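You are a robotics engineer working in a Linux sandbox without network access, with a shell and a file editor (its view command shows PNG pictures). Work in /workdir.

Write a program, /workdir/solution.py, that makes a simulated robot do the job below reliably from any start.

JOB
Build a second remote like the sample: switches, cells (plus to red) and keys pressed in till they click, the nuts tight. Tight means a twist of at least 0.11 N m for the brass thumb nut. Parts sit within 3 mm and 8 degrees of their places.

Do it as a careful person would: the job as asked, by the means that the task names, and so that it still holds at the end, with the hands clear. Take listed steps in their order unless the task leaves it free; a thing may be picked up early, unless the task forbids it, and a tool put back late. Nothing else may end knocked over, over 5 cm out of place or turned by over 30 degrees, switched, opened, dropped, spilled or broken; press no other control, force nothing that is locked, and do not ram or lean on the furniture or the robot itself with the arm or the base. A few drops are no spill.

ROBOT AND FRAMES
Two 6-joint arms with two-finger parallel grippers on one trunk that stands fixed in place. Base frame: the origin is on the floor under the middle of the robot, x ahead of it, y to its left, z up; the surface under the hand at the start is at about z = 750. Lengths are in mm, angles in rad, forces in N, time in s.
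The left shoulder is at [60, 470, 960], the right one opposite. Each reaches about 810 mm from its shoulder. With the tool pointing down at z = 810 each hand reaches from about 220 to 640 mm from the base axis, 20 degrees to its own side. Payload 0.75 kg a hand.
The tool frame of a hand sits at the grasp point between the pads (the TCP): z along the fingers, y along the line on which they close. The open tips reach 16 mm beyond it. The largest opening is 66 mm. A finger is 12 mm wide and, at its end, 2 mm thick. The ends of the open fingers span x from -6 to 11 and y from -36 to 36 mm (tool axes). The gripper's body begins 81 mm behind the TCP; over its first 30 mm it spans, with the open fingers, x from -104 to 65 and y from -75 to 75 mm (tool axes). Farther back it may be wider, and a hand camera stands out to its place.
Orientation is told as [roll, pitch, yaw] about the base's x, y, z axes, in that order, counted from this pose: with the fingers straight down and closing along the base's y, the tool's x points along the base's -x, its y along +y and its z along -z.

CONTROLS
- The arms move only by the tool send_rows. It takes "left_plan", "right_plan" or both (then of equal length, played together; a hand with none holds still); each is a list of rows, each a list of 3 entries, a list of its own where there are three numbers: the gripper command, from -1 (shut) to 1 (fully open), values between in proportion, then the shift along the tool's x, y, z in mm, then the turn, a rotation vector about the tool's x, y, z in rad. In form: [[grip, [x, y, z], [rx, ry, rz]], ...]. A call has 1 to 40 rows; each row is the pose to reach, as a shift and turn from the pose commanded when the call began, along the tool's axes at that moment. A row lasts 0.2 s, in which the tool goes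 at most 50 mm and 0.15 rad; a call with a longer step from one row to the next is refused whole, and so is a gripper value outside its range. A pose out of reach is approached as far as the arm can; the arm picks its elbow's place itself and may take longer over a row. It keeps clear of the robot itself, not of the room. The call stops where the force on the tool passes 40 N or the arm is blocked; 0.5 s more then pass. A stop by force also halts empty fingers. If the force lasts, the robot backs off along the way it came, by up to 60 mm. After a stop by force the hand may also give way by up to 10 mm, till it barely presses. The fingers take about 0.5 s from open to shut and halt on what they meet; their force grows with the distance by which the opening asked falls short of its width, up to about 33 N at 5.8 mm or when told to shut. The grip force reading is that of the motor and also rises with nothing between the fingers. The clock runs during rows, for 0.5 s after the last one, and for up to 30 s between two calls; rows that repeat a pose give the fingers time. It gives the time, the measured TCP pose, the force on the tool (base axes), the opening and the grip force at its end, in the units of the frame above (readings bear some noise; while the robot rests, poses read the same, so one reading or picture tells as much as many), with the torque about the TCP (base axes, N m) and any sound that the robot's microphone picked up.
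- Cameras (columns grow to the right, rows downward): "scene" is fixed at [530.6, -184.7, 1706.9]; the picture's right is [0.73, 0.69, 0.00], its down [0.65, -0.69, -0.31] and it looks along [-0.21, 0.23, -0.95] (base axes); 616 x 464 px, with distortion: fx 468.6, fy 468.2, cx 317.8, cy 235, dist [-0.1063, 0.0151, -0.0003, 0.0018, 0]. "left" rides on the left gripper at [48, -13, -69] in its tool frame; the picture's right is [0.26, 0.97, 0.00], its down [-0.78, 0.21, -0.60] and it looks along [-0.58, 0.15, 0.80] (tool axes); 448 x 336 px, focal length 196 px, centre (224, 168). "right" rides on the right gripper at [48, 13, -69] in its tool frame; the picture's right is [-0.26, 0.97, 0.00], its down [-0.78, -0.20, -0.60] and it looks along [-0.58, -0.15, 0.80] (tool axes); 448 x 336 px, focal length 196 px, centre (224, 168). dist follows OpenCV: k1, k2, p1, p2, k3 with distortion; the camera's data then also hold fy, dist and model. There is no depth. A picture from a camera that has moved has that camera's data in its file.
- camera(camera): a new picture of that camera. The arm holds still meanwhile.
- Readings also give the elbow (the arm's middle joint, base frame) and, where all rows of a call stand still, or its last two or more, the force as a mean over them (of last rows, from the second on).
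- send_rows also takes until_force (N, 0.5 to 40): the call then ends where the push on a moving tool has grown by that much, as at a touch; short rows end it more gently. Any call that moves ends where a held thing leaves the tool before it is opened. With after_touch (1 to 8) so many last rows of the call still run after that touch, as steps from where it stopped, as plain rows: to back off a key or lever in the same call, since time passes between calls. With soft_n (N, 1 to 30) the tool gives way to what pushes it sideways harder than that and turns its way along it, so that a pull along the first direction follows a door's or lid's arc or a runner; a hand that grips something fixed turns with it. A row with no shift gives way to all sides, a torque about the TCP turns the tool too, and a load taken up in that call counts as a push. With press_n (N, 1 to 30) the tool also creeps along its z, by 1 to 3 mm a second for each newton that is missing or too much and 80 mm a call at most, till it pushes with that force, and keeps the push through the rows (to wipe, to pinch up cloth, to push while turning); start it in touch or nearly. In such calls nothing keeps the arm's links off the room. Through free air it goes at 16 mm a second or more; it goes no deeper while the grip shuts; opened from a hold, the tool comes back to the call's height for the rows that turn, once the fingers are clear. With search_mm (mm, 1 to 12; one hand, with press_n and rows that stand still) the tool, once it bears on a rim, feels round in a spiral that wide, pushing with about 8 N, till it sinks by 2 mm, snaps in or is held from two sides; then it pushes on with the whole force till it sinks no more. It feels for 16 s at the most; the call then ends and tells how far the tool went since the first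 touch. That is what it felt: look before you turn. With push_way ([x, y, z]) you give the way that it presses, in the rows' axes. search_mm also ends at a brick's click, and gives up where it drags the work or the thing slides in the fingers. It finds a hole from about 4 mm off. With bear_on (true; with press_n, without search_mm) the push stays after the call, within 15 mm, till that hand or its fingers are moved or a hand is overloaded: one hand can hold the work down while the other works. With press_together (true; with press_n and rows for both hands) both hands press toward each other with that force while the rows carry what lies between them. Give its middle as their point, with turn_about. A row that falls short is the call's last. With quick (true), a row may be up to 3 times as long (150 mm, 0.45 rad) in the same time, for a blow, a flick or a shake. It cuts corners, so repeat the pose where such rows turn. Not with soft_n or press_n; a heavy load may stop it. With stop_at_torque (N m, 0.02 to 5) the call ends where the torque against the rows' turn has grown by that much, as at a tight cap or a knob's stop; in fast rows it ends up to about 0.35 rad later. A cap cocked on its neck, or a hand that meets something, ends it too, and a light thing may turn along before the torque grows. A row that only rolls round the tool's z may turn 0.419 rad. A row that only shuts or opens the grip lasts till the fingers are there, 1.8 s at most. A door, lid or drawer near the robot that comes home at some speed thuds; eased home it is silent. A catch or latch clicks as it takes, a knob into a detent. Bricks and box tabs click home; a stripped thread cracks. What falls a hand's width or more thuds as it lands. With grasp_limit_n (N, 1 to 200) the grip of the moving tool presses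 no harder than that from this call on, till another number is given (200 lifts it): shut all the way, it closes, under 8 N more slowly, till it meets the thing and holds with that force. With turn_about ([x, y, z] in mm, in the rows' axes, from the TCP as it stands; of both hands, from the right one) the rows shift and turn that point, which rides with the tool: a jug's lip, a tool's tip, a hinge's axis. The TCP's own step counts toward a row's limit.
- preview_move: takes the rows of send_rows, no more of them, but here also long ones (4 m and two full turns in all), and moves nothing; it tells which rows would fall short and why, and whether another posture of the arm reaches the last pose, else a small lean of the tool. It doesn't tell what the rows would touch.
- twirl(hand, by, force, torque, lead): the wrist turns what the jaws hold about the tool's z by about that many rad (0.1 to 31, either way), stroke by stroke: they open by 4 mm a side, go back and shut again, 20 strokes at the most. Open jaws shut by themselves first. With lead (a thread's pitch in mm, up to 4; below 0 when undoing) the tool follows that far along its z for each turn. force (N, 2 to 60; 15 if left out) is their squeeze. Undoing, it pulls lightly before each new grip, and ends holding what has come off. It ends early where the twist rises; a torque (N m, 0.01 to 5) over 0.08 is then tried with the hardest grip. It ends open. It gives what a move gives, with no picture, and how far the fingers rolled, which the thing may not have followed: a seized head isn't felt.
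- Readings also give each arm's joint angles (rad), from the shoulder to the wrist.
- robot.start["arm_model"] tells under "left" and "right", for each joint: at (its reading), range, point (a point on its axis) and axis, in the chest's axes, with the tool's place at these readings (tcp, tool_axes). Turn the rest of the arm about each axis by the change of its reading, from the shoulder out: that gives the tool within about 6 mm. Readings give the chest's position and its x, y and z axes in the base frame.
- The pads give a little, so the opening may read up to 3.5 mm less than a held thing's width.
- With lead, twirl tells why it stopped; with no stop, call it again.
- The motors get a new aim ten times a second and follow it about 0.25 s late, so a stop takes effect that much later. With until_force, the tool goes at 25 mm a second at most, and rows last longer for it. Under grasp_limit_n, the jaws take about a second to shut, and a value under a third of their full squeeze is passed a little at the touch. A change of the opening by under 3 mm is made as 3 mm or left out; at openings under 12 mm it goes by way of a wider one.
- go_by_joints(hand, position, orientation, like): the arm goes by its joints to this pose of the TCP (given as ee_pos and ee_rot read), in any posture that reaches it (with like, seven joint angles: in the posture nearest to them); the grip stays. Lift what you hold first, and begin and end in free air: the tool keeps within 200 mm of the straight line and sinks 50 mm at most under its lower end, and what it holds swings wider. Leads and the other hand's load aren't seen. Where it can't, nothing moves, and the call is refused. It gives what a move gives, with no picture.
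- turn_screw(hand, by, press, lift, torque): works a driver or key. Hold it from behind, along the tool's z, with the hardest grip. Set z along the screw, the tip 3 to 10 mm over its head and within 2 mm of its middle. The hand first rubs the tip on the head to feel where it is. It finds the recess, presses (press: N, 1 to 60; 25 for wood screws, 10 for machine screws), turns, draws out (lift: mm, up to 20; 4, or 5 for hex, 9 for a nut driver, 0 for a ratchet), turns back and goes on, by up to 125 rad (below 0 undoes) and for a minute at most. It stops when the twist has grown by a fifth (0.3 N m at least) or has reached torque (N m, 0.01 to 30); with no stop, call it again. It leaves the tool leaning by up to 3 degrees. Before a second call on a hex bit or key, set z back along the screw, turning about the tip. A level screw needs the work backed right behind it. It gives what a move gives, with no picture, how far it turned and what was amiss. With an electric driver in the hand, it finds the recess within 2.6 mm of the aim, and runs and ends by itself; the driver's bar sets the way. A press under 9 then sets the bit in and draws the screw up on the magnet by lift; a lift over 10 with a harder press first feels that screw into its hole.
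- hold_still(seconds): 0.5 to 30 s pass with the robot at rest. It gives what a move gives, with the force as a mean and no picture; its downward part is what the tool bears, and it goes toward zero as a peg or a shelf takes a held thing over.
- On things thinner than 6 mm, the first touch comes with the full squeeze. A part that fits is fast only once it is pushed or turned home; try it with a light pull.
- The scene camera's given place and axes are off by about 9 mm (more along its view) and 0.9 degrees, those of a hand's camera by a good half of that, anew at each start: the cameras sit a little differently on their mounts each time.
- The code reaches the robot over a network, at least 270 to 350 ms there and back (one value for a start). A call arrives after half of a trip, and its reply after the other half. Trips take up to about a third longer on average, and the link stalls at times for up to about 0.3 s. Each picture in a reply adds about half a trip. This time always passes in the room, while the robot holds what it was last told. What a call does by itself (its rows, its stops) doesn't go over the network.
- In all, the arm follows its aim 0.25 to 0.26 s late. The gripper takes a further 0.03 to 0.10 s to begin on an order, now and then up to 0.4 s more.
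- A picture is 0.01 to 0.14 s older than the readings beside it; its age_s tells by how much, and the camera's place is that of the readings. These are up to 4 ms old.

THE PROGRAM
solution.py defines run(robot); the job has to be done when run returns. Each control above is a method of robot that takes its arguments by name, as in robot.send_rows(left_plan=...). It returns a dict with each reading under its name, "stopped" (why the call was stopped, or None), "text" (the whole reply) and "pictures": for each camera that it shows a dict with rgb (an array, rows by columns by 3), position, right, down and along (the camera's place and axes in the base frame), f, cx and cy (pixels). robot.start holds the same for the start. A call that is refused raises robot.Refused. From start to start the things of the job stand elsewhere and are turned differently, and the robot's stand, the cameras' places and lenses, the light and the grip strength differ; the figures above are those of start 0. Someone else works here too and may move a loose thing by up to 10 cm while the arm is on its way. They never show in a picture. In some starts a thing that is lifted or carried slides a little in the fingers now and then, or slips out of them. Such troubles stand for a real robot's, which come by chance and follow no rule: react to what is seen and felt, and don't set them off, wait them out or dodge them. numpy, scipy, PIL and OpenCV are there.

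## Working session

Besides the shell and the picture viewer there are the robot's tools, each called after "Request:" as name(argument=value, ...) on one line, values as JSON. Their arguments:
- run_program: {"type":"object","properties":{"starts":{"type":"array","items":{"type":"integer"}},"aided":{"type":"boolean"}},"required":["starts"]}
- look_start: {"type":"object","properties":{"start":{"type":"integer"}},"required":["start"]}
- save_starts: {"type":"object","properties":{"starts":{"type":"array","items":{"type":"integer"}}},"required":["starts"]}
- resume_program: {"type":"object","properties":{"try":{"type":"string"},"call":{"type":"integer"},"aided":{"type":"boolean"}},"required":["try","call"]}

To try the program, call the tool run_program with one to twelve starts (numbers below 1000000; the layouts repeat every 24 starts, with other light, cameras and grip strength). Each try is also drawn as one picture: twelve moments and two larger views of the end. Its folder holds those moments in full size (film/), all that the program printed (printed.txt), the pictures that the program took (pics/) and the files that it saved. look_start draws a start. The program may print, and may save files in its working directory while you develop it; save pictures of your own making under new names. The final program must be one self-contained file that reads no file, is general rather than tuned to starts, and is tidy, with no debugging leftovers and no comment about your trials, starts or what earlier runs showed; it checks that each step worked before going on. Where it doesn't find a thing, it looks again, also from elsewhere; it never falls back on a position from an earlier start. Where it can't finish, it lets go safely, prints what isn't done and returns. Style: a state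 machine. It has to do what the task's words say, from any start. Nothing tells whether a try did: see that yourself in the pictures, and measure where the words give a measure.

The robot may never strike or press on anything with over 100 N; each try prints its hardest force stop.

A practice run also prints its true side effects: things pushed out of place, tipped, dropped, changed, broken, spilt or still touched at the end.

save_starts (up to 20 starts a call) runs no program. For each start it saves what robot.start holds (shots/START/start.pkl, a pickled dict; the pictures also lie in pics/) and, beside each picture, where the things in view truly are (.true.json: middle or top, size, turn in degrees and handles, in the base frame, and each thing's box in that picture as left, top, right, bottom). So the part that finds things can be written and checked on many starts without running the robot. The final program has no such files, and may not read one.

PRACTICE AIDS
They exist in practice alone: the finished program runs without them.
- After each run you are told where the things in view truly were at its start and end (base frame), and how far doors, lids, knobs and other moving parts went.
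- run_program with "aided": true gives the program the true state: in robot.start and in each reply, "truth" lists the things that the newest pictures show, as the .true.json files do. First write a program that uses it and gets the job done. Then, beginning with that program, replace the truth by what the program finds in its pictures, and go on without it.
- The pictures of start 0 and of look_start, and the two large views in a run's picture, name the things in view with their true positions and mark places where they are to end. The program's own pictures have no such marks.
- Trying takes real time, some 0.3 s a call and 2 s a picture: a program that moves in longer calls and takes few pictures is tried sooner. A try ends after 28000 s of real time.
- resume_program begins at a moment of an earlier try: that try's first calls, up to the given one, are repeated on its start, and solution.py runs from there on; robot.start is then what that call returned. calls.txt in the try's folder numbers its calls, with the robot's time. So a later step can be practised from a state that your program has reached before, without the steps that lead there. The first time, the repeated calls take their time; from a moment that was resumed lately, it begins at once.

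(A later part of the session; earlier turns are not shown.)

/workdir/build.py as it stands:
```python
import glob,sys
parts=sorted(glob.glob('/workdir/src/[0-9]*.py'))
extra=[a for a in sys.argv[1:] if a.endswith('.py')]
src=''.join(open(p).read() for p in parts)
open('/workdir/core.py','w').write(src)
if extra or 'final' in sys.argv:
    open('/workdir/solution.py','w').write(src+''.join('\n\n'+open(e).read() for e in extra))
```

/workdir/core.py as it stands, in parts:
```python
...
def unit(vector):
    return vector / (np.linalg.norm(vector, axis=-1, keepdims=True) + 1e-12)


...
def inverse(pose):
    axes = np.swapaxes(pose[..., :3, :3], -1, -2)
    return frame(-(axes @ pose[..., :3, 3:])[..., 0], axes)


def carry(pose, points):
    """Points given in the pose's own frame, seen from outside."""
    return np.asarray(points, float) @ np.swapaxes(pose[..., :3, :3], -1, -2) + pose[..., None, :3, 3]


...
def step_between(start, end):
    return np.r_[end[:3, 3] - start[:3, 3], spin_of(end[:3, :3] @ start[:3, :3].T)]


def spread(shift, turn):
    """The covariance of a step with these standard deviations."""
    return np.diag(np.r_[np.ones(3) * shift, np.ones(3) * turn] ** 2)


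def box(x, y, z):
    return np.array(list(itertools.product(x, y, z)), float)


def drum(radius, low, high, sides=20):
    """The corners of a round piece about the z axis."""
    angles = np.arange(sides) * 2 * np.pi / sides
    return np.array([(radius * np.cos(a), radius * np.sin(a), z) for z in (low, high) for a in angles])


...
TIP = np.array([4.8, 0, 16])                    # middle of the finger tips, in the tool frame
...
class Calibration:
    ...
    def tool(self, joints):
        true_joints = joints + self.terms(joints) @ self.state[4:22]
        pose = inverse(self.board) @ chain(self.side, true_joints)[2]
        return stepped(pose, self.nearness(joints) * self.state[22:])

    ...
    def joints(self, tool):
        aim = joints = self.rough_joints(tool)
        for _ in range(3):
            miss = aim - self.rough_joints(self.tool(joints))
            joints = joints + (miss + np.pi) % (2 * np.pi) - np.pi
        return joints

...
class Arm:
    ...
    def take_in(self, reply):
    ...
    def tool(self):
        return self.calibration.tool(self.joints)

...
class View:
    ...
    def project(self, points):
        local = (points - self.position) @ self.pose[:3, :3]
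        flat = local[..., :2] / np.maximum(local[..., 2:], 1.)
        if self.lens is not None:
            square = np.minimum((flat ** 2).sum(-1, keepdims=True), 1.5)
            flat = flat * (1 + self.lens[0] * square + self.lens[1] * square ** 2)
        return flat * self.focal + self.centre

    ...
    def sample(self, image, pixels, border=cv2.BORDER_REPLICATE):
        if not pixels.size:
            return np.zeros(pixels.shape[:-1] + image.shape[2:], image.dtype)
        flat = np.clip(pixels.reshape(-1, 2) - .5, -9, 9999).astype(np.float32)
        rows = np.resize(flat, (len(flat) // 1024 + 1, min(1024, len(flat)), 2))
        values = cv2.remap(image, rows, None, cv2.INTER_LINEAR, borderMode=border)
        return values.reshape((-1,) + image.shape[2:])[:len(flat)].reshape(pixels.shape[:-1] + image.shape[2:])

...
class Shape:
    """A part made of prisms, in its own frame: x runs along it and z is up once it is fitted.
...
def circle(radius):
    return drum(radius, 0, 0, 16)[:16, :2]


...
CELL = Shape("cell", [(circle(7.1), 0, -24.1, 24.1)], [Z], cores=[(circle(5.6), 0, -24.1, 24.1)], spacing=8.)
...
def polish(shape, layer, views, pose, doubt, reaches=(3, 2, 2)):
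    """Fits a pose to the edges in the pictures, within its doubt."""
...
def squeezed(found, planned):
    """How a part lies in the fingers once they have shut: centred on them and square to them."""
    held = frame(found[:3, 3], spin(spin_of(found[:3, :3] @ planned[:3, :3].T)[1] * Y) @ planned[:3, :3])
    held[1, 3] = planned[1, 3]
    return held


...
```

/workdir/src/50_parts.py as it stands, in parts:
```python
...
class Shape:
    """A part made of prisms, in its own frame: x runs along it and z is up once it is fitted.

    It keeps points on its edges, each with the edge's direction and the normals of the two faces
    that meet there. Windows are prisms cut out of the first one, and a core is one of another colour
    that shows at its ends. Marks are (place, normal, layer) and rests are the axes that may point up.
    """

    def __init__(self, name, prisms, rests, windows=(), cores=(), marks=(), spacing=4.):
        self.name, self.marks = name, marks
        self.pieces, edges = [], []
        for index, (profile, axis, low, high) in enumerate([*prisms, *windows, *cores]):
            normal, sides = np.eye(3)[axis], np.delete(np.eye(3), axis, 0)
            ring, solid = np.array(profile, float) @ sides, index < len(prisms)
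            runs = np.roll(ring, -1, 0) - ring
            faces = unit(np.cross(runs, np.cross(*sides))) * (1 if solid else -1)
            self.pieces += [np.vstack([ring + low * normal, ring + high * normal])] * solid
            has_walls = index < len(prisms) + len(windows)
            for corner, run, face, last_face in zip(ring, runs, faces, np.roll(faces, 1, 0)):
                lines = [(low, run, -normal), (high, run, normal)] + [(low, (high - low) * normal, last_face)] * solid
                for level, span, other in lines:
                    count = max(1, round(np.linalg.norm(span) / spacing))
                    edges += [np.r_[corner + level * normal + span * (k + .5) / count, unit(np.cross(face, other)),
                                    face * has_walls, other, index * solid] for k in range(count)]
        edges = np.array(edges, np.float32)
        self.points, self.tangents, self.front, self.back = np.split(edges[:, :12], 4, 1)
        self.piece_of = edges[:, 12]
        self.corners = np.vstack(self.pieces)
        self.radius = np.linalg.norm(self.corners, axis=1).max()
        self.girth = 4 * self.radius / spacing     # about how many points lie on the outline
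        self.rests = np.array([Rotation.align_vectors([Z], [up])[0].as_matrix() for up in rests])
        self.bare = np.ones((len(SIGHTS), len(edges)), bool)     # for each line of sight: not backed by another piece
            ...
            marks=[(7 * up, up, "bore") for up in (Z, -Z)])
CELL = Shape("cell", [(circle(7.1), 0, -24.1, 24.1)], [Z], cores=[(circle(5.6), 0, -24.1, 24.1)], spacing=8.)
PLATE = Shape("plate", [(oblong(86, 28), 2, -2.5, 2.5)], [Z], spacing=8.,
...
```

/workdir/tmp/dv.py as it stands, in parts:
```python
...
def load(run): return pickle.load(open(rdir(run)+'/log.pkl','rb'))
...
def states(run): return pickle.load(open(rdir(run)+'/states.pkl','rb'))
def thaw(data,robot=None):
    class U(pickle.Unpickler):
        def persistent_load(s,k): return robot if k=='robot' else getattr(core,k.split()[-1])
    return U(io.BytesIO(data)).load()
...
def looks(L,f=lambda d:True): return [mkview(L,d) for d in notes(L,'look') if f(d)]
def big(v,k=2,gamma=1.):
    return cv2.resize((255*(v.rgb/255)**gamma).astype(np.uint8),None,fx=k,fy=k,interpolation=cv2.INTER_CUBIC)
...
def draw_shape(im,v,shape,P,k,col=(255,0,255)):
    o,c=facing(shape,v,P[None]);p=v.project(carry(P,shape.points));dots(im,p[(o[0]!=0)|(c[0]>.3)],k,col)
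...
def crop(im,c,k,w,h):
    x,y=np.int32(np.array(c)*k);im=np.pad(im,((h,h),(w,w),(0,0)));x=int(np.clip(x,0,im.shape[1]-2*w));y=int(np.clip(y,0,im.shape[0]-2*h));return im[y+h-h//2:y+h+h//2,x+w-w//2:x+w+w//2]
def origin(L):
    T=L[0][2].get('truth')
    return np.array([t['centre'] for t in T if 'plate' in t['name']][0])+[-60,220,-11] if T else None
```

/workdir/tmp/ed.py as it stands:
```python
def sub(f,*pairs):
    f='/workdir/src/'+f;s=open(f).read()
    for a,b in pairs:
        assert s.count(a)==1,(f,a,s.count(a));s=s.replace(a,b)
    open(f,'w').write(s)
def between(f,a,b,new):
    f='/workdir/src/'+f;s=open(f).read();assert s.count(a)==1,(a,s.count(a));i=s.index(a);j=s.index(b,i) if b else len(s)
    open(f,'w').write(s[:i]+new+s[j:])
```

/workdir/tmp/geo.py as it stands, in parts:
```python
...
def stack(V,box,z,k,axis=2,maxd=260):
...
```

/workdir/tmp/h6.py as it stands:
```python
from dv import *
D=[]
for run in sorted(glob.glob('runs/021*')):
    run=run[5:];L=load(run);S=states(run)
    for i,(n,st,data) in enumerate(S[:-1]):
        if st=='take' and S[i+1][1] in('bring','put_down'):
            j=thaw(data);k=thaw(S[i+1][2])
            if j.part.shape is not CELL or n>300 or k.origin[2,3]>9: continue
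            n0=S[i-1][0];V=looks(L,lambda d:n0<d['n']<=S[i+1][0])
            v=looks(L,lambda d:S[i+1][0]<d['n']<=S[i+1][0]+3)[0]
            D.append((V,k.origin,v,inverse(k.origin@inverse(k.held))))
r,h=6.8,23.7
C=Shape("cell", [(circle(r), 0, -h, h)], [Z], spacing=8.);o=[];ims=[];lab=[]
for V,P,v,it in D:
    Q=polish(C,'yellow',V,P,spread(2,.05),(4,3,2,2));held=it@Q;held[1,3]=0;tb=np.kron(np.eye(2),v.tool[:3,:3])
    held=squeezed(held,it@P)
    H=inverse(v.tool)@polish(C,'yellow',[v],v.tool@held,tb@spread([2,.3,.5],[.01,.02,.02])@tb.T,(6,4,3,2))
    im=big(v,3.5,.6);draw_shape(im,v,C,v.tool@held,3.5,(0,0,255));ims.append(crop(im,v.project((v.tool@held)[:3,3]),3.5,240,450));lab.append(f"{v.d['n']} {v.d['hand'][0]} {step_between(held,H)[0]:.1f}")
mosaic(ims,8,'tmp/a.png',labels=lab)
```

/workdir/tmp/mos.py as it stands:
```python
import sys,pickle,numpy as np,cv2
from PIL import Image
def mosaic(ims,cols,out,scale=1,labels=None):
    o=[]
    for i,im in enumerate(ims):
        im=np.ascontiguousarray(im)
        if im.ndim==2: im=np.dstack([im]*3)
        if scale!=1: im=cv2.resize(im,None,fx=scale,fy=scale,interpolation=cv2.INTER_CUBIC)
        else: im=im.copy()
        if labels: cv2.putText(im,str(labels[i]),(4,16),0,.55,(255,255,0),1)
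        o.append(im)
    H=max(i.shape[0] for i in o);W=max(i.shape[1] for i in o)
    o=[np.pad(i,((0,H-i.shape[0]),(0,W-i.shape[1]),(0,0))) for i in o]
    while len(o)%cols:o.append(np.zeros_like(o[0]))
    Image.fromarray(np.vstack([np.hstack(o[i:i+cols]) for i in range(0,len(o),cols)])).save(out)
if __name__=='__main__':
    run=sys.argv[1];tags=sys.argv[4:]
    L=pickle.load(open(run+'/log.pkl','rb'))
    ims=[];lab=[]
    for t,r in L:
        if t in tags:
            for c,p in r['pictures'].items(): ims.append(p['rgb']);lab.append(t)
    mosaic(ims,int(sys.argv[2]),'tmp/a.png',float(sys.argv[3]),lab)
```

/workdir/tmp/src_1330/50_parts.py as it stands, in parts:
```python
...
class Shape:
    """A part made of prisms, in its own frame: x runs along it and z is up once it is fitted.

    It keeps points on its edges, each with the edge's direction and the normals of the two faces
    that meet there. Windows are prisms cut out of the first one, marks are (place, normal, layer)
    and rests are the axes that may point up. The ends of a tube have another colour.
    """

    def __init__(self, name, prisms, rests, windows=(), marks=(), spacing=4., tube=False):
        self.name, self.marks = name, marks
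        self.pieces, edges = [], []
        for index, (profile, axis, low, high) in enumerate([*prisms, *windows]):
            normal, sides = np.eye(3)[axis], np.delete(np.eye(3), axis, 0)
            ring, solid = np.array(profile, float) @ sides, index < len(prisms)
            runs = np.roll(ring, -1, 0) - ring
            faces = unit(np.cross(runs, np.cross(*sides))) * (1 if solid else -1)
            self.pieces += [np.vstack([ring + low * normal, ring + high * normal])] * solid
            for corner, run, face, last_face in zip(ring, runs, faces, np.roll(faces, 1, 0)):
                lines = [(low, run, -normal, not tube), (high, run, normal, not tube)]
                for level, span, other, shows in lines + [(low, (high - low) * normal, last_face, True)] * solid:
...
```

View /workdir/tmp/a.png

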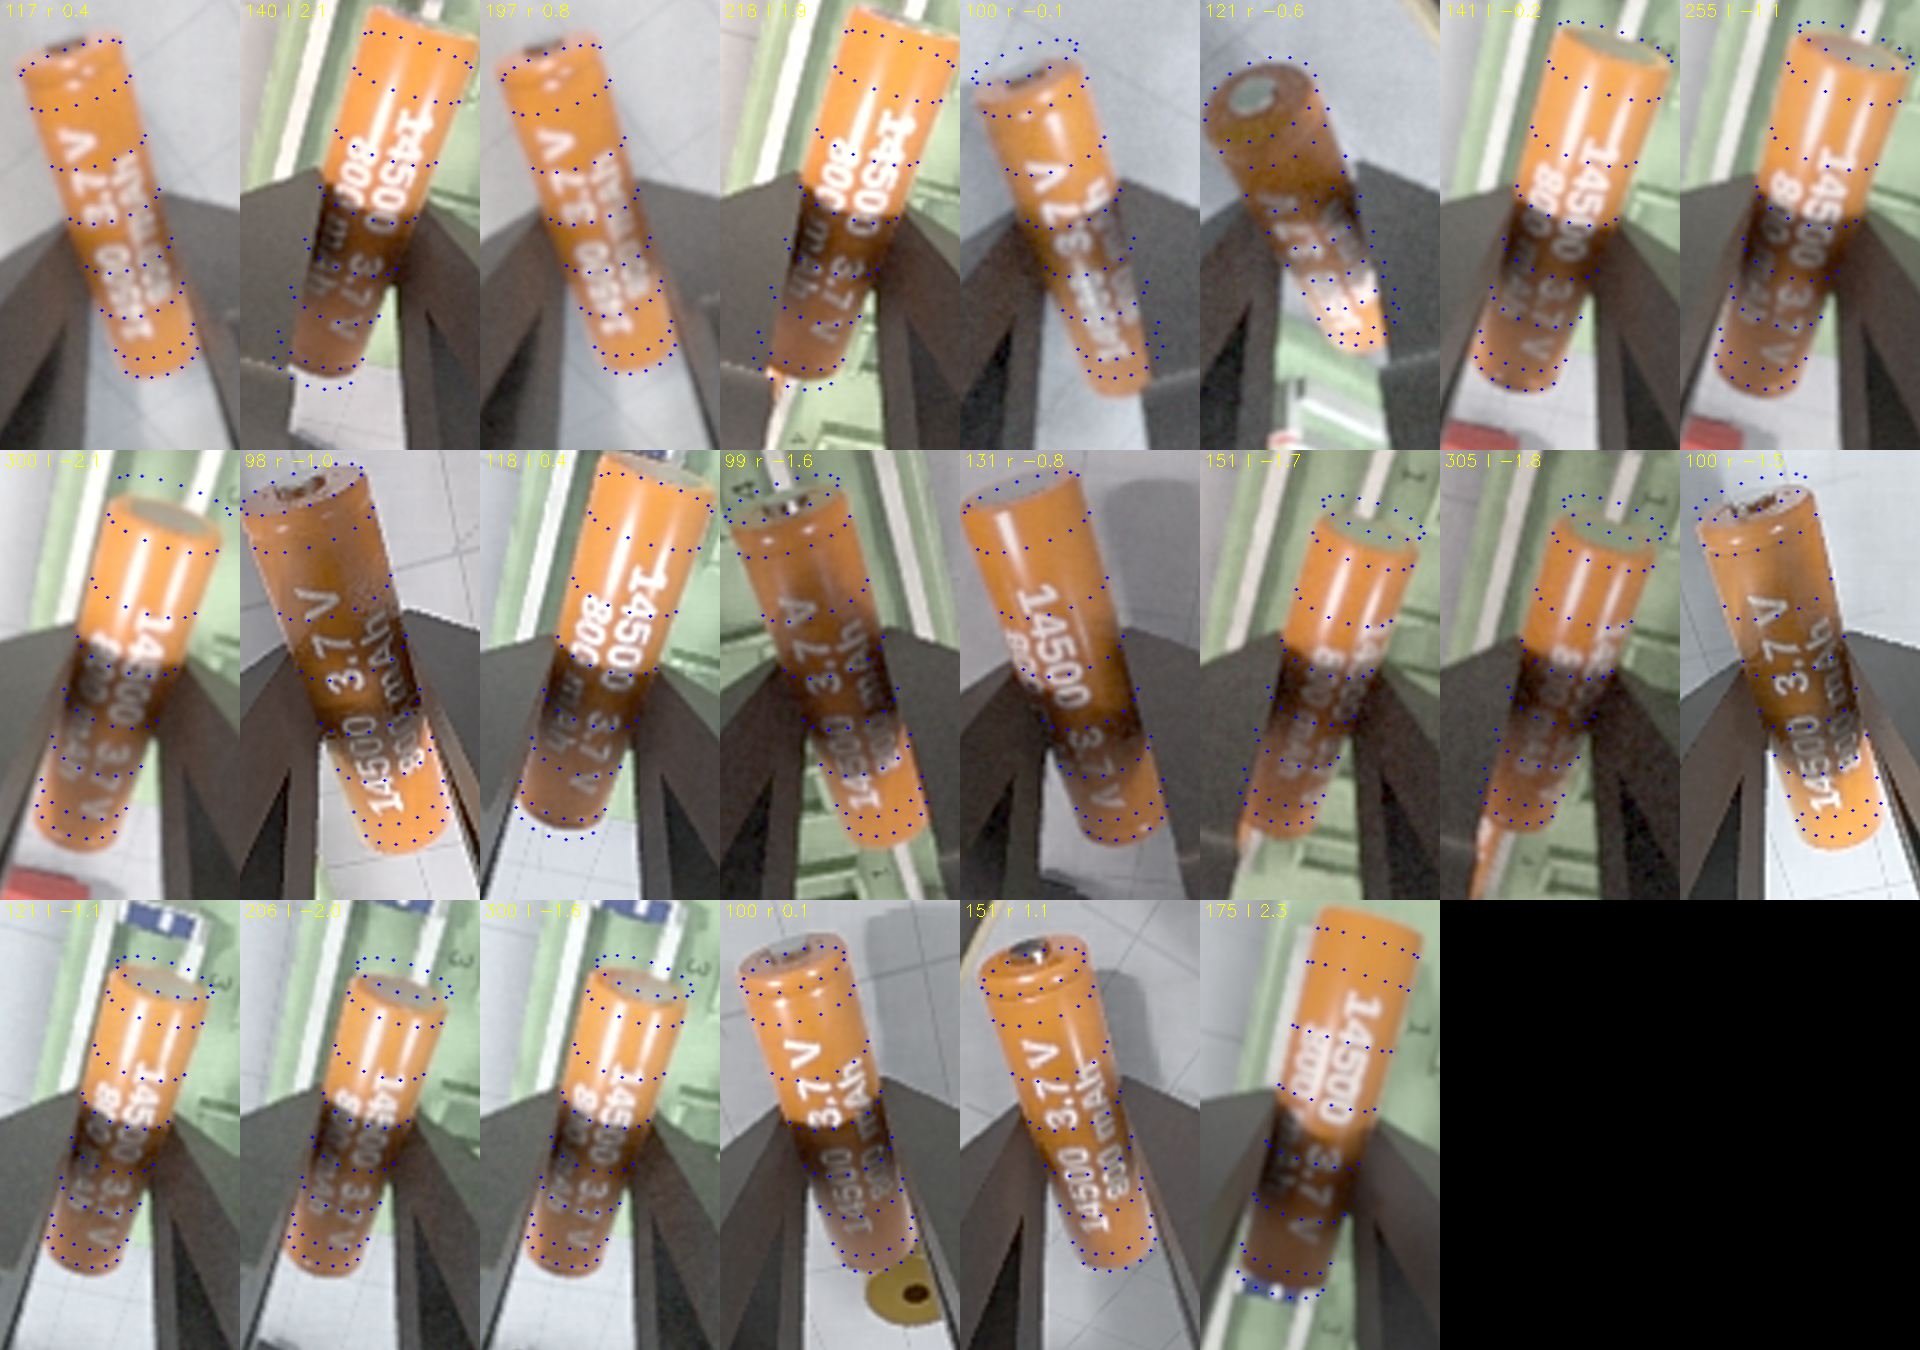

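```bash
cd /workdir; sed -i '/^r,h=/,$d' tmp/h6.py; cat >> tmp/h6.py <<'EOF'
r,h=6.8,23.7
C=Shape("cell", [(circle(r), 0, -h, h)], [Z], spacing=8.);o=[];ims=[];lab=[]
for V,P,v,it in [D[i] for i in(1,8,13,17,21)]:
    Q=polish(C,'yellow',V,P,spread(2,.05),(4,3,2,2));held=it@Q;held[1,3]=0;tb=np.kron(np.eye(2),v.tool[:3,:3])
    held=squeezed(held,it@P)
    for w in V[-3:]+[v]:
        R=v.tool@held if w is v else Q
        im=big(w,3.5,.6);draw_shape(im,w,C,R,3.5,(0,0,255));ims.append(crop(im,w.project(R[:3,3]),3.5,400,380));lab.append(f"{w.d['n']} {w.d['marks']} {w.d['step'][:3].round(1)}")
    print(inverse(it)[:3,3],V[-1].tool[:3,3],v.d['mount'][:3,3],Q[:3,3])
mosaic(ims,4,'tmp/a.png',labels=lab)
EOF
python3 tmp/h6.py
```

```text
[ -33.86 -186.52   19.18] [ -35.11 -186.82   39.15] [ 47.06 -17.77 -69.49] [ -29.75 -188.63    6.43]
[-80.44 -42.29  20.09] [-80.9  -39.87  40.96] [ 46.14 -11.6  -68.32] [-79.03 -38.76   6.39]
[-73.5   -2.26  20.49] [-73.22  -1.67  39.93] [ 52.7  -17.31 -72.2 ] [-75.22   1.95   6.69]
[-79.8  -83.96  20.4 ] [-78.09 -82.19  39.37] [ 56.97 -13.41 -77.86] [-79.66 -79.45   6.41]
[ -87.47 -193.9    19.08] [ -90.14 -195.34   36.75] [ 45.75 -10.6  -74.02] [ -81.09 -200.66    6.87]
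```

View /workdir/tmp/a.png

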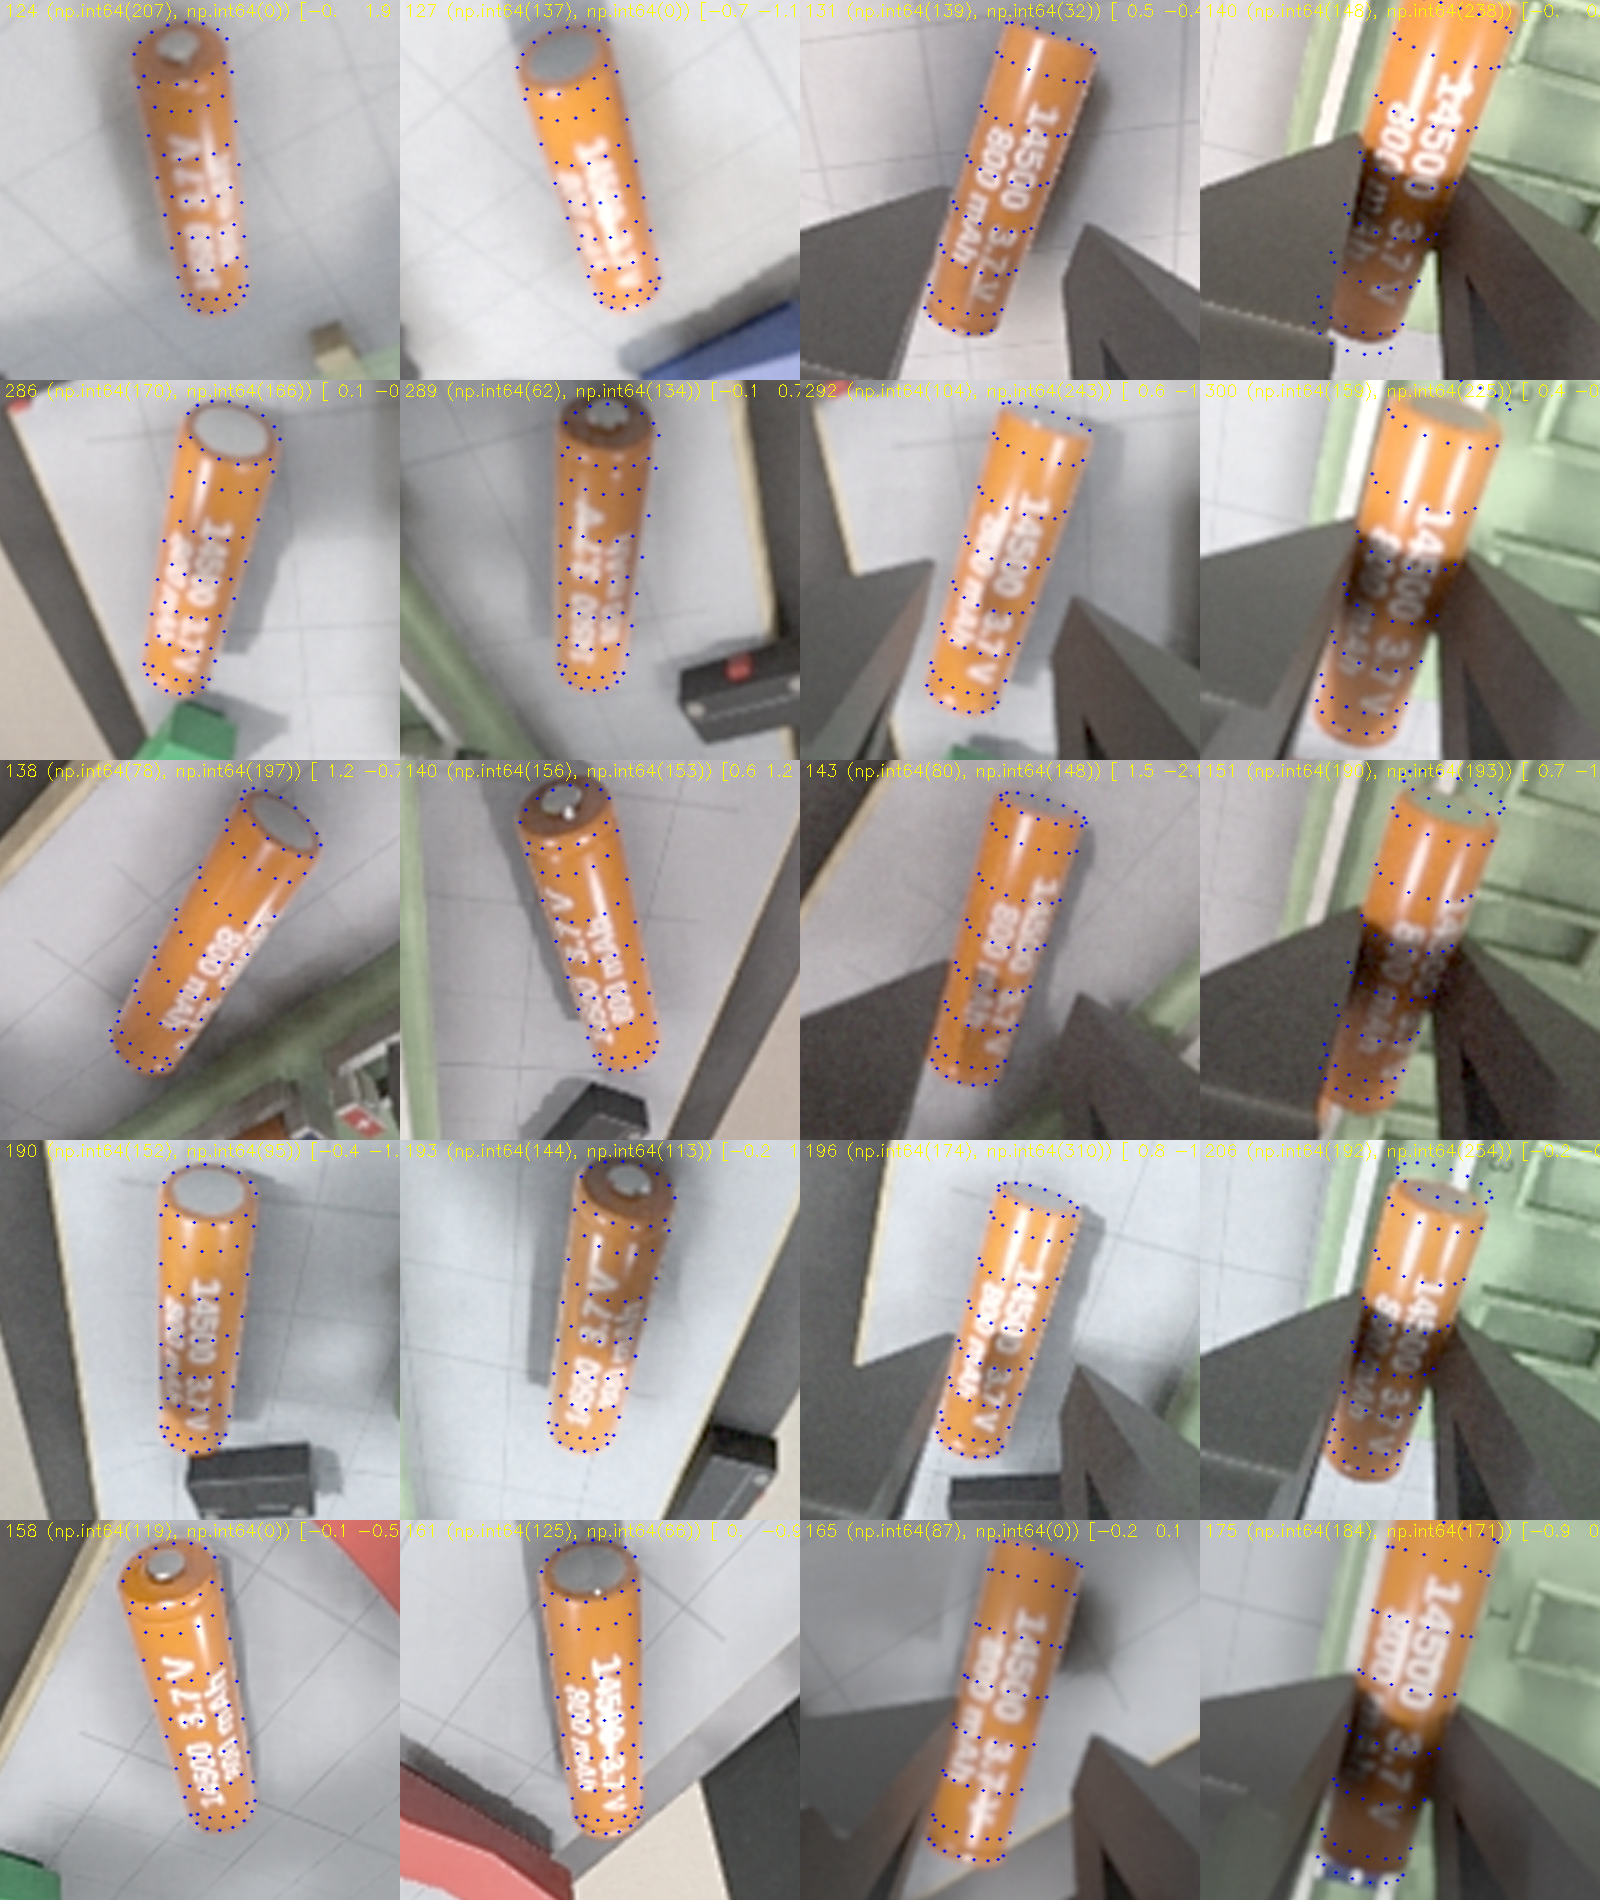

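```bash
cd /workdir; cat > tmp/h7.py <<'EOF'
from dv import *
C=Shape("cell", [(circle(6.8), 0, -23.7, 23.7)], [Z], spacing=8.)
for run in sorted(glob.glob('runs/021*')):
    run=run[5:];L=load(run);S=states(run);calls=[None]+[e for e in L[1:] if e[0]!='note']
    for i,(n,st,data) in enumerate(S[:-1]):
        if st=='take' and S[i+1][1] in('bring','put_down'):
            j=thaw(data);k=thaw(S[i+1][2])
            if j.part.shape is not CELL or n>300 or k.origin[2,3]>9: continue
            n0=S[i-1][0];V=looks(L,lambda d:n0<d['n']<=S[i+1][0]);e=S[i+1][0]
            v=looks(L,lambda d:e<d['n']<=e+3)[0];it=inverse(k.origin@inverse(k.held));P=k.origin
            Q=polish(C,'yellow',V[-1:],P,spread([2,2,.1],[.01,.01,.05]),(4,3,2,2));held=squeezed(it@Q,it@P);tb=np.kron(np.eye(2),v.tool[:3,:3])
            H=inverse(v.tool)@polish(C,'yellow',[v],v.tool@held,tb@spread([2,.3,.5],[.01,.02,.02])@tb.T,(6,4,3,2))
            T=[]
            for c in range(V[-1].d['n']+1,e+1):
                k.hand.take_in(calls[c][2]);T.append(carry(it@k.hand.tool,[TIP])[0]-TIP)
            print(run[9:],n,k.hand.name[0],'seen %.1f'%step_between(held,H)[0],'|',*[t.round(1) for t in T[-3:]],k.hand.joints.round(1))
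EOF
python3 tmp/h7.py
```

```text
0 107 r seen 1.1 | [0.4 0.6 0.3] [-0.   0.3 -0. ] [ -0.1  -0.2 -22.8] [ 0.7  0.5  1.8 -0.   0.9 -1. ]
0 127 l seen 0.6 | [ 0.1 -0.2 -1.1] [ 0.  0. -0.] [  3.4   1.1 -22.9] [ 1.1  0.9  1.  -0.   1.2 -2.4]
0 186 r seen 0.8 | [-0.8  0.2  0.4] [ 0.  -0.1  0. ] [  0.4  -0.3 -22. ] [ 0.6  0.6  1.6 -0.   0.9 -1. ]
0 207 l seen 1.9 | [ 0.  -0.4  0.2] [ 0.  -0.3 -0. ] [  2.3  -0.4 -23.5] [ 1.1  0.9  1.  -0.   1.2 -2.4]
10 91 r seen -0.2 | [ 0.4 -0.9  0.1] [-0.  -0.7  0. ] [ -0.6  -1.3 -21.6] [ 0.4  0.7  1.5  0.   1.  -1.2]
10 109 r seen -0.7 | [ 0.   0.1 -0.1] [-0.  -0.5 -0. ] [ -9.9  -0.6 -21.6] [ 0.7  0.6  1.6  0.1  0.6 -0.1]
10 130 l seen -0.3 | [-0.  -0.1  0.2] [-0.   0.2  0. ] [  0.3  -0.5 -20.4] [ 0.9  0.8  1.2 -0.   1.1 -1. ]
10 244 l seen -0.9 | [-0.1  0.4 -0. ] [ 0.   0.8 -0. ] [ -0.3   1.  -21.9] [ 0.9  0.8  1.3 -0.   1.  -1. ]
10 289 l seen -2.1 | [ 0.4 -1.2  0.4] [ 0.  -0.9 -0. ] [ -1.4  -0.4 -23.3] [ 0.9  0.8  1.2 -0.   1.1 -1. ]
13 88 r seen -1.0 | [-0.5  0.6  0.1] [ 0.   0.2 -0. ] [ -0.1   0.2 -20.3] [ 0.7  0.5  1.8 -0.   0.9 -0.9]
13 107 l seen 0.3 | [ 0.1  0.1 -0. ] [ 0.   0.2 -0. ] [  0.4  -0.4 -18. ] [ 1.1  0.7  1.3 -0.1  1.1 -0.5]
2 90 r seen -1.6 | [0.3 0.3 0.2] [-0. -0.  0.] [ -2.9  -2.2 -23.1] [ 0.4  0.4  2.   0.   0.7 -1.2]
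2 122 r seen -0.7 | [-0.1 -0.2  0.1] [ 0. -0. -0.] [  0.    0.7 -21.2] [0.4 0.5 1.8 0.  0.8 1.9]
2 140 l seen -1.8 | [0.4 0.1 0.5] [-0.   0.3 -0. ] [ -0.2   0.5 -20.9] [ 1.1  0.7  1.4 -0.1  1.  -0.1]
2 294 l seen -0.8 | [ 0.3 -0.7  0.3] [ 0.  -0.6  0. ] [ -0.9  -0.2 -23.4] [ 1.1  0.7  1.4 -0.1  1.1 -0.5]
5 90 r seen -1.5 | [0.1 0.5 0. ] [-0.   0.3 -0. ] [  0.1   0.6 -21.5] [ 0.6  0.4  1.9 -0.1  0.9 -1.1]
5 109 l seen -0.8 | [ 0.1  0.4 -0. ] [-0.  -0.2 -0. ] [  0.9  -0.8 -19.9] [ 1.1  0.8  1.3  0.   1.1 -0.5]
5 193 l seen -1.9 | [ 0.2 -0.5  0. ] [-0.  -0.2 -0. ] [ -0.1  -0.3 -21.2] [ 1.1  0.8  1.3  0.   1.1 -0.5]
5 288 l seen -0.9 | [0.3 0.5 0.1] [0.  0.6 0. ] [ -0.5   1.2 -21.1] [ 1.1  0.8  1.3  0.   1.2 -0.5]
8 89 r seen 0.1 | [-0.3 -0.2  0.1] [-0.  -0.5 -0. ] [  0.8   0.6 -21.2] [ 0.5  0.5  1.7  0.   0.9 -1.1]
8 141 r seen 1.2 | [0.  0.  0.1] [ 0.  -0.1 -0. ] [  0.6   0.3 -21.8] [ 0.4  0.6  1.5  0.   1.  -1.1]
8 161 l seen 2.1 | [-0.3 -0.6  0.2] [ 0.  -0.7  0. ] [  5.5  -0.7 -21. ] [ 1.2  1.   0.8 -0.1  1.  -2.8]
```

```bash
cd /workdir; cat > tmp/h8.py <<'EOF'
from dv import *
C=Shape("cell", [(circle(6.8), 0, -23.7, 23.7)], [Z], spacing=8.)
for run in sorted(glob.glob('runs/021*')):
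    run=run[5:];L=load(run);S=states(run);calls=[None]+[e for e in L[1:] if e[0]!='note']
    for i,(n,st,data) in enumerate(S[:-3]):
        if st=='take' and S[i+1][1] in('put_down',):
            j=thaw(data);k=thaw(S[i+1][2]);m=thaw(S[i+2][2])
            if j.part.shape is not CELL or n>300 or k.origin[2,3]>9: continue
            n0=S[i-1][0];V=looks(L,lambda d:n0<d['n']<=S[i+1][0]);e=S[i+1][0]
            v=looks(L,lambda d:e<d['n']<=e+3)[0];it=inverse(k.origin@inverse(k.held));P=k.origin
            Q=polish(C,'yellow',V[-1:],P,spread([2,2,.1],[.01,.01,.05]),(4,3,2,2));held=squeezed(it@Q,it@P);tb=np.kron(np.eye(2),v.tool[:3,:3])
            H=inverse(v.tool)@polish(C,'yellow',[v],v.tool@held,tb@spread([2,.3,.5],[.01,.02,.02])@tb.T,(6,4,3,2))
            m.hand.take_in(calls[S[i+2][0]-2][2]);T=m.hand.tool
            W=looks(L,lambda d:S[i+2][0]<d['n']<=S[i+3][0]);R=polish(C,'yellow',W,thaw(S[i+3][2]).part.pose,spread([2,2,.1],[.01,.01,.05]),(4,3,2,2))
            print(run[9:],n,k.hand.name[0],'seen',step_between(held,H)[:3],'after',step_between(held,inverse(T)@R)[:3], 'Qall-Qtake',(it[:3,:3]@(polish(C,'yellow',V[:-1],P,spread([2,2,.1],[.01,.01,.05]),(4,3,2,2))-Q)[:3,3]), 'f',v.focal,k.hand.mount[:3,3])
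EOF
python3 tmp/h8.py
```

```text
0 107 r seen [1.15 0.01 0.09] after [ 1.54  0.26 -0.07] Qall-Qtake [0.3  0.2  0.01] f [195.6 195.6] [ 47.64  13.29 -78.62]
0 186 r seen [ 0.76 -0.05  0.09] after [1.24 0.62 1.02] Qall-Qtake [-0.24  0.14  0.03] f [195.6 195.6] [ 47.64  13.29 -78.62]
10 91 r seen [-0.16 -0.12 -0.09] after [-1.12 -2.46 -1.44] Qall-Qtake [ 0.05 -0.12  0.02] f [195.6 195.6] [ 48.98  17.73 -70.77]
10 109 r seen [-0.74 -0.13 -0.13] after [ 0.36 -1.05  0.06] Qall-Qtake [-0.09 -0.12  0.03] f [195.6 195.6] [ 48.98  17.73 -70.77]
13 88 r seen [-0.99 -0.03 -0.17] after [ 4.88 -0.89 -0.89] Qall-Qtake [ 0.51 -0.12 -0.  ] f [195.6 195.6] [ 44.89  11.17 -61.12]
2 122 r seen [-0.66 -0.09 -0.04] after [ 0.59  5.4  -1.36] Qall-Qtake [ 0.7   0.13 -0.01] f [195.6 195.6] [ 46.57  15.17 -65.75]
5 90 r seen [-1.49 -0.   -0.17] after [-0.79 -0.91  0.26] Qall-Qtake [ 0.52 -0.02 -0.01] f [195.6 195.6] [ 47.41   9.01 -67.8 ]
8 89 r seen [0.12 0.03 0.03] after [ 0.62 -1.26 -0.05] Qall-Qtake [ 0.27 -0.07 -0.01] f [195.6 195.6] [ 55.61  12.37 -70.41]
8 141 r seen [ 1.21  0.05 -0.05] after [ 1.27 -0.7  -0.32] Qall-Qtake [ 0.05  0.07 -0.  ] f [195.6 195.6] [ 55.61  12.37 -70.41]
```

```bash
cd /workdir/tmp; cat > e.py <<'EOF'
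from ed import *
sub('50_parts.py',
('''    that meet there. Windows are prisms cut out of the first one, and a core is one of another colour
    that shows at its ends. Marks are (place, normal, layer) and rests are the axes that may point up.
    """

    def __init__(self, name, prisms, rests, windows=(), cores=(), marks=(), spacing=4.):''',
'''    that meet there. Windows are prisms cut out of the first one, marks are (place, normal, layer)
    and rests are the axes that may point up.
    """

    def __init__(self, name, prisms, rests, windows=(), marks=(), spacing=4.):'''),
('enumerate([*prisms, *windows, *cores])','enumerate([*prisms, *windows])'),
('''            has_walls = index < len(prisms) + len(windows)
''',''),('face * has_walls, other','face, other'),
('CELL = Shape("cell", [(circle(7.1), 0, -24.1, 24.1)], [Z], cores=[(circle(5.6), 0, -24.1, 24.1)], spacing=8.)','CELL = Shape("cell", [(circle(7), 0, -23.8, 23.8)], [Z], spacing=8.)'))
EOF
python3 e.py; cd ..; python3 build.py; cat > tmp/h9.py <<'EOF'
from dv import *
ims=[];lab=[];R=[]
for run in sorted(glob.glob('runs/021*')):
    run=run[5:];L=load(run);S=states(run)
    for i,(n,st,data) in enumerate(S[:-1]):
        if st=='take':
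            j=thaw(data)
            if j.part.shape is not CELL: continue
            V=looks(L,lambda d:S[i-1][0]<d['n']<=n);P=polish(CELL,'yellow',V,j.part.pose,spread(1,.03));o=[]
            for v in V:
                for e in(1,-1):
                    c=carry(P,[[24*e,0,0]])[0];cos=unit(v.position-c)@P[:3,0]*e
                    if cos>.2:
                        ring=np.array([[24*e,4.1*np.sin(a),4.1*np.cos(a)] for a in np.linspace(-1.9,1.9,9)]);px=v.project(carry(P,ring))
                        col=v.sample(v.rgb/v.white,px);t=((col[:,0]-col[:,2])/(col[:,0]+col[:,2]+.02))
                        o.append(f'{"+" if e>0 else "-"} cos {cos:.2f} {np.median(t):.2f}')
            print(run[9:],n,' | '.join(o))
EOF
python3 tmp/h9.py
```

```text
0 107 + cos 0.56 0.52 | - cos 0.54 0.02
0 127 + cos 0.54 0.44 | - cos 0.54 0.01
0 186 + cos 0.54 0.44 | - cos 0.54 0.08
0 207 + cos 0.55 0.44 | - cos 0.54 0.03
10 91 + cos 0.52 0.37 | - cos 0.55 0.05
10 109 + cos 0.54 0.49 | + cos 0.49 0.45
10 130 + cos 0.53 0.25 | + cos 0.50 0.22
10 167 - cos 0.68 0.11 | + cos 0.29 0.54
10 244 - cos 0.53 0.03 | + cos 0.55 0.34
10 289 - cos 0.54 0.03 | + cos 0.54 0.46
10 324 + cos 0.53 0.37 | - cos 0.54 0.07
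10 344 + cos 0.52 0.44 | + cos 0.47 0.38
10 363 + cos 0.53 0.25 | + cos 0.65 0.25
10 414 - cos 0.54 0.01 | + cos 0.53 0.49
13 88 + cos 0.52 0.39 | - cos 0.53 0.07
13 107 + cos 0.51 0.03 | + cos 0.44 0.31
13 176 + cos 0.32 0.54 | - cos 0.70 0.11
2 90 + cos 0.53 0.44 | - cos 0.52 0.10
2 122 - cos 0.52 0.09 | + cos 0.53 0.48
2 140 - cos 0.37 0.05 | + cos 0.52 0.43
2 294 - cos 0.53 0.22 | + cos 0.54 0.42
5 90 + cos 0.53 0.47 | - cos 0.53 0.06
5 109 + cos 0.54 0.27 | + cos 0.47 0.31
5 193 - cos 0.54 0.04 | + cos 0.54 0.36
5 288 - cos 0.54 0.30 | + cos 0.53 0.38
5 374 - cos 0.55 0.26 | + cos 0.50 0.52
5 418 + cos 0.54 0.40 | - cos 0.53 0.07
5 438 + cos 0.53 0.53 | - cos 0.54 0.06
5 523 - cos 0.53 0.03 | + cos 0.54 0.50
8 89 + cos 0.50 0.42 | - cos 0.54 0.09
8 110 - cos 0.51 0.02 | - cos 0.53 0.02
8 141 + cos 0.53 0.43 | - cos 0.54 0.08
8 161 + cos 0.54 0.68 | - cos 0.53 0.05
8 256 + cos 0.65 0.50 | - cos 0.42 -0.25
8 362 + cos 0.49 0.47 | - cos 0.42 0.08
```

```bash
cd /workdir; cat > tmp/h9.py <<'EOF'
from dv import *
ims={1:[],-1:[]};lab={1:[],-1:[]};D=[]
for run in sorted(glob.glob('runs/021*')):
    run=run[5:];L=load(run);S=states(run)
    for i,(n,st,data) in enumerate(S[:-1]):
        if st=='take':
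            j=thaw(data)
            if j.part.shape is not CELL: continue
            V=looks(L,lambda d:S[i-1][0]<d['n']<=n);P=polish(CELL,'yellow',V,j.part.pose,spread([1,1,.3],.03));o=[]
            for v in V:
                for e in(1,-1):
                    c=carry(P,[[24*e,0,0]])[0];cos=unit(v.position-c)@P[:3,0]*e
                    if cos>.2:
                        g=np.linspace(-9,9,120);pts=np.stack([np.full((120,120),24.*e),*np.meshgrid(g,-g)],-1)
                        im=v.sample(v.rgb/v.white,v.project(carry(P,pts.reshape(-1,3)))).reshape(120,120,3)
                        ims[e].append(np.uint8(np.clip(im,0,1)**.8*255));lab[e].append(f'{run[9:]} {n}')
mosaic(ims[1]+ims[-1],12,'tmp/a.png',labels=lab[1]+lab[-1])
EOF
python3 tmp/h9.py
```

```text
(no output)
```

View /workdir/tmp/a.png

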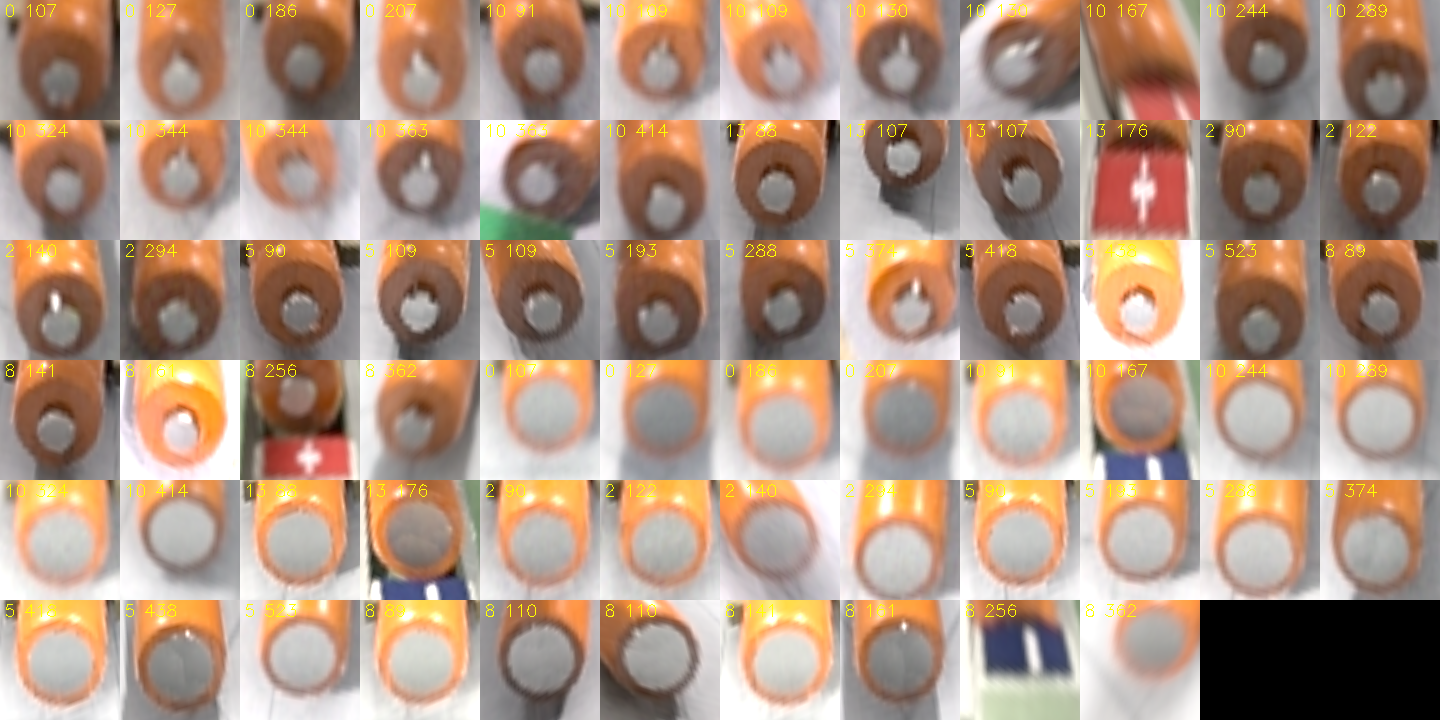

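```bash
cd /workdir; cat > tmp/h10.py <<'EOF'
from dv import *
R={1:[],-1:[]}
for run in sorted(glob.glob('runs/021*')):
    run=run[5:];L=load(run);S=states(run)
    for i,(n,st,data) in enumerate(S[:-1]):
        if st=='take':
            j=thaw(data)
            if j.part.shape is not CELL: continue
            V=looks(L,lambda d:S[i-1][0]<d['n']<=n);P=polish(CELL,'yellow',V,j.part.pose,spread([1,1,.3],.03));o=[]
            for v in V:
                for e in(1,-1):
                    c=carry(P,[[24*e,0,0]])[0];cos=unit(v.position-c)@P[:3,0]*e
                    if cos>.35:
                        pts=box([24*e],(-1,0,1),np.arange(-2,2.1,.5))[:,None]+drum(3.8,0,0,16)[:16,::-1]
                        col=v.sample(v.rgb/v.white,v.project(carry(P,pts.reshape(-1,3)))).reshape(-1,16,3);t=((col[...,0]-col[...,2])/(col[...,0]+col[...,2]+.02))
                        R[e].append(np.percentile(t,70,axis=1).min())
print(np.sort(R[1]),np.sort(R[-1]),sep='\n')
EOF
python3 tmp/h10.py
```

```text
[0.02 0.11 0.11 0.12 0.13 0.15 0.15 0.15 0.17 0.23 0.23 0.26 0.27 0.28 0.28 0.29 0.29 0.3  0.32 0.33 0.34 0.35 0.37 0.38 0.38 0.38 0.38 0.39 0.39 0.4  0.4  0.4  0.41 0.41 0.42 0.46 0.48 0.51]
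[-0.08  0.01  0.02  0.02  0.02  0.02  0.02  0.03  0.03  0.03  0.03  0.03  0.03  0.03  0.03  0.04  0.04  0.04  0.04  0.04  0.05  0.05  0.05  0.05  0.06  0.06  0.06  0.07  0.12  0.14]
```

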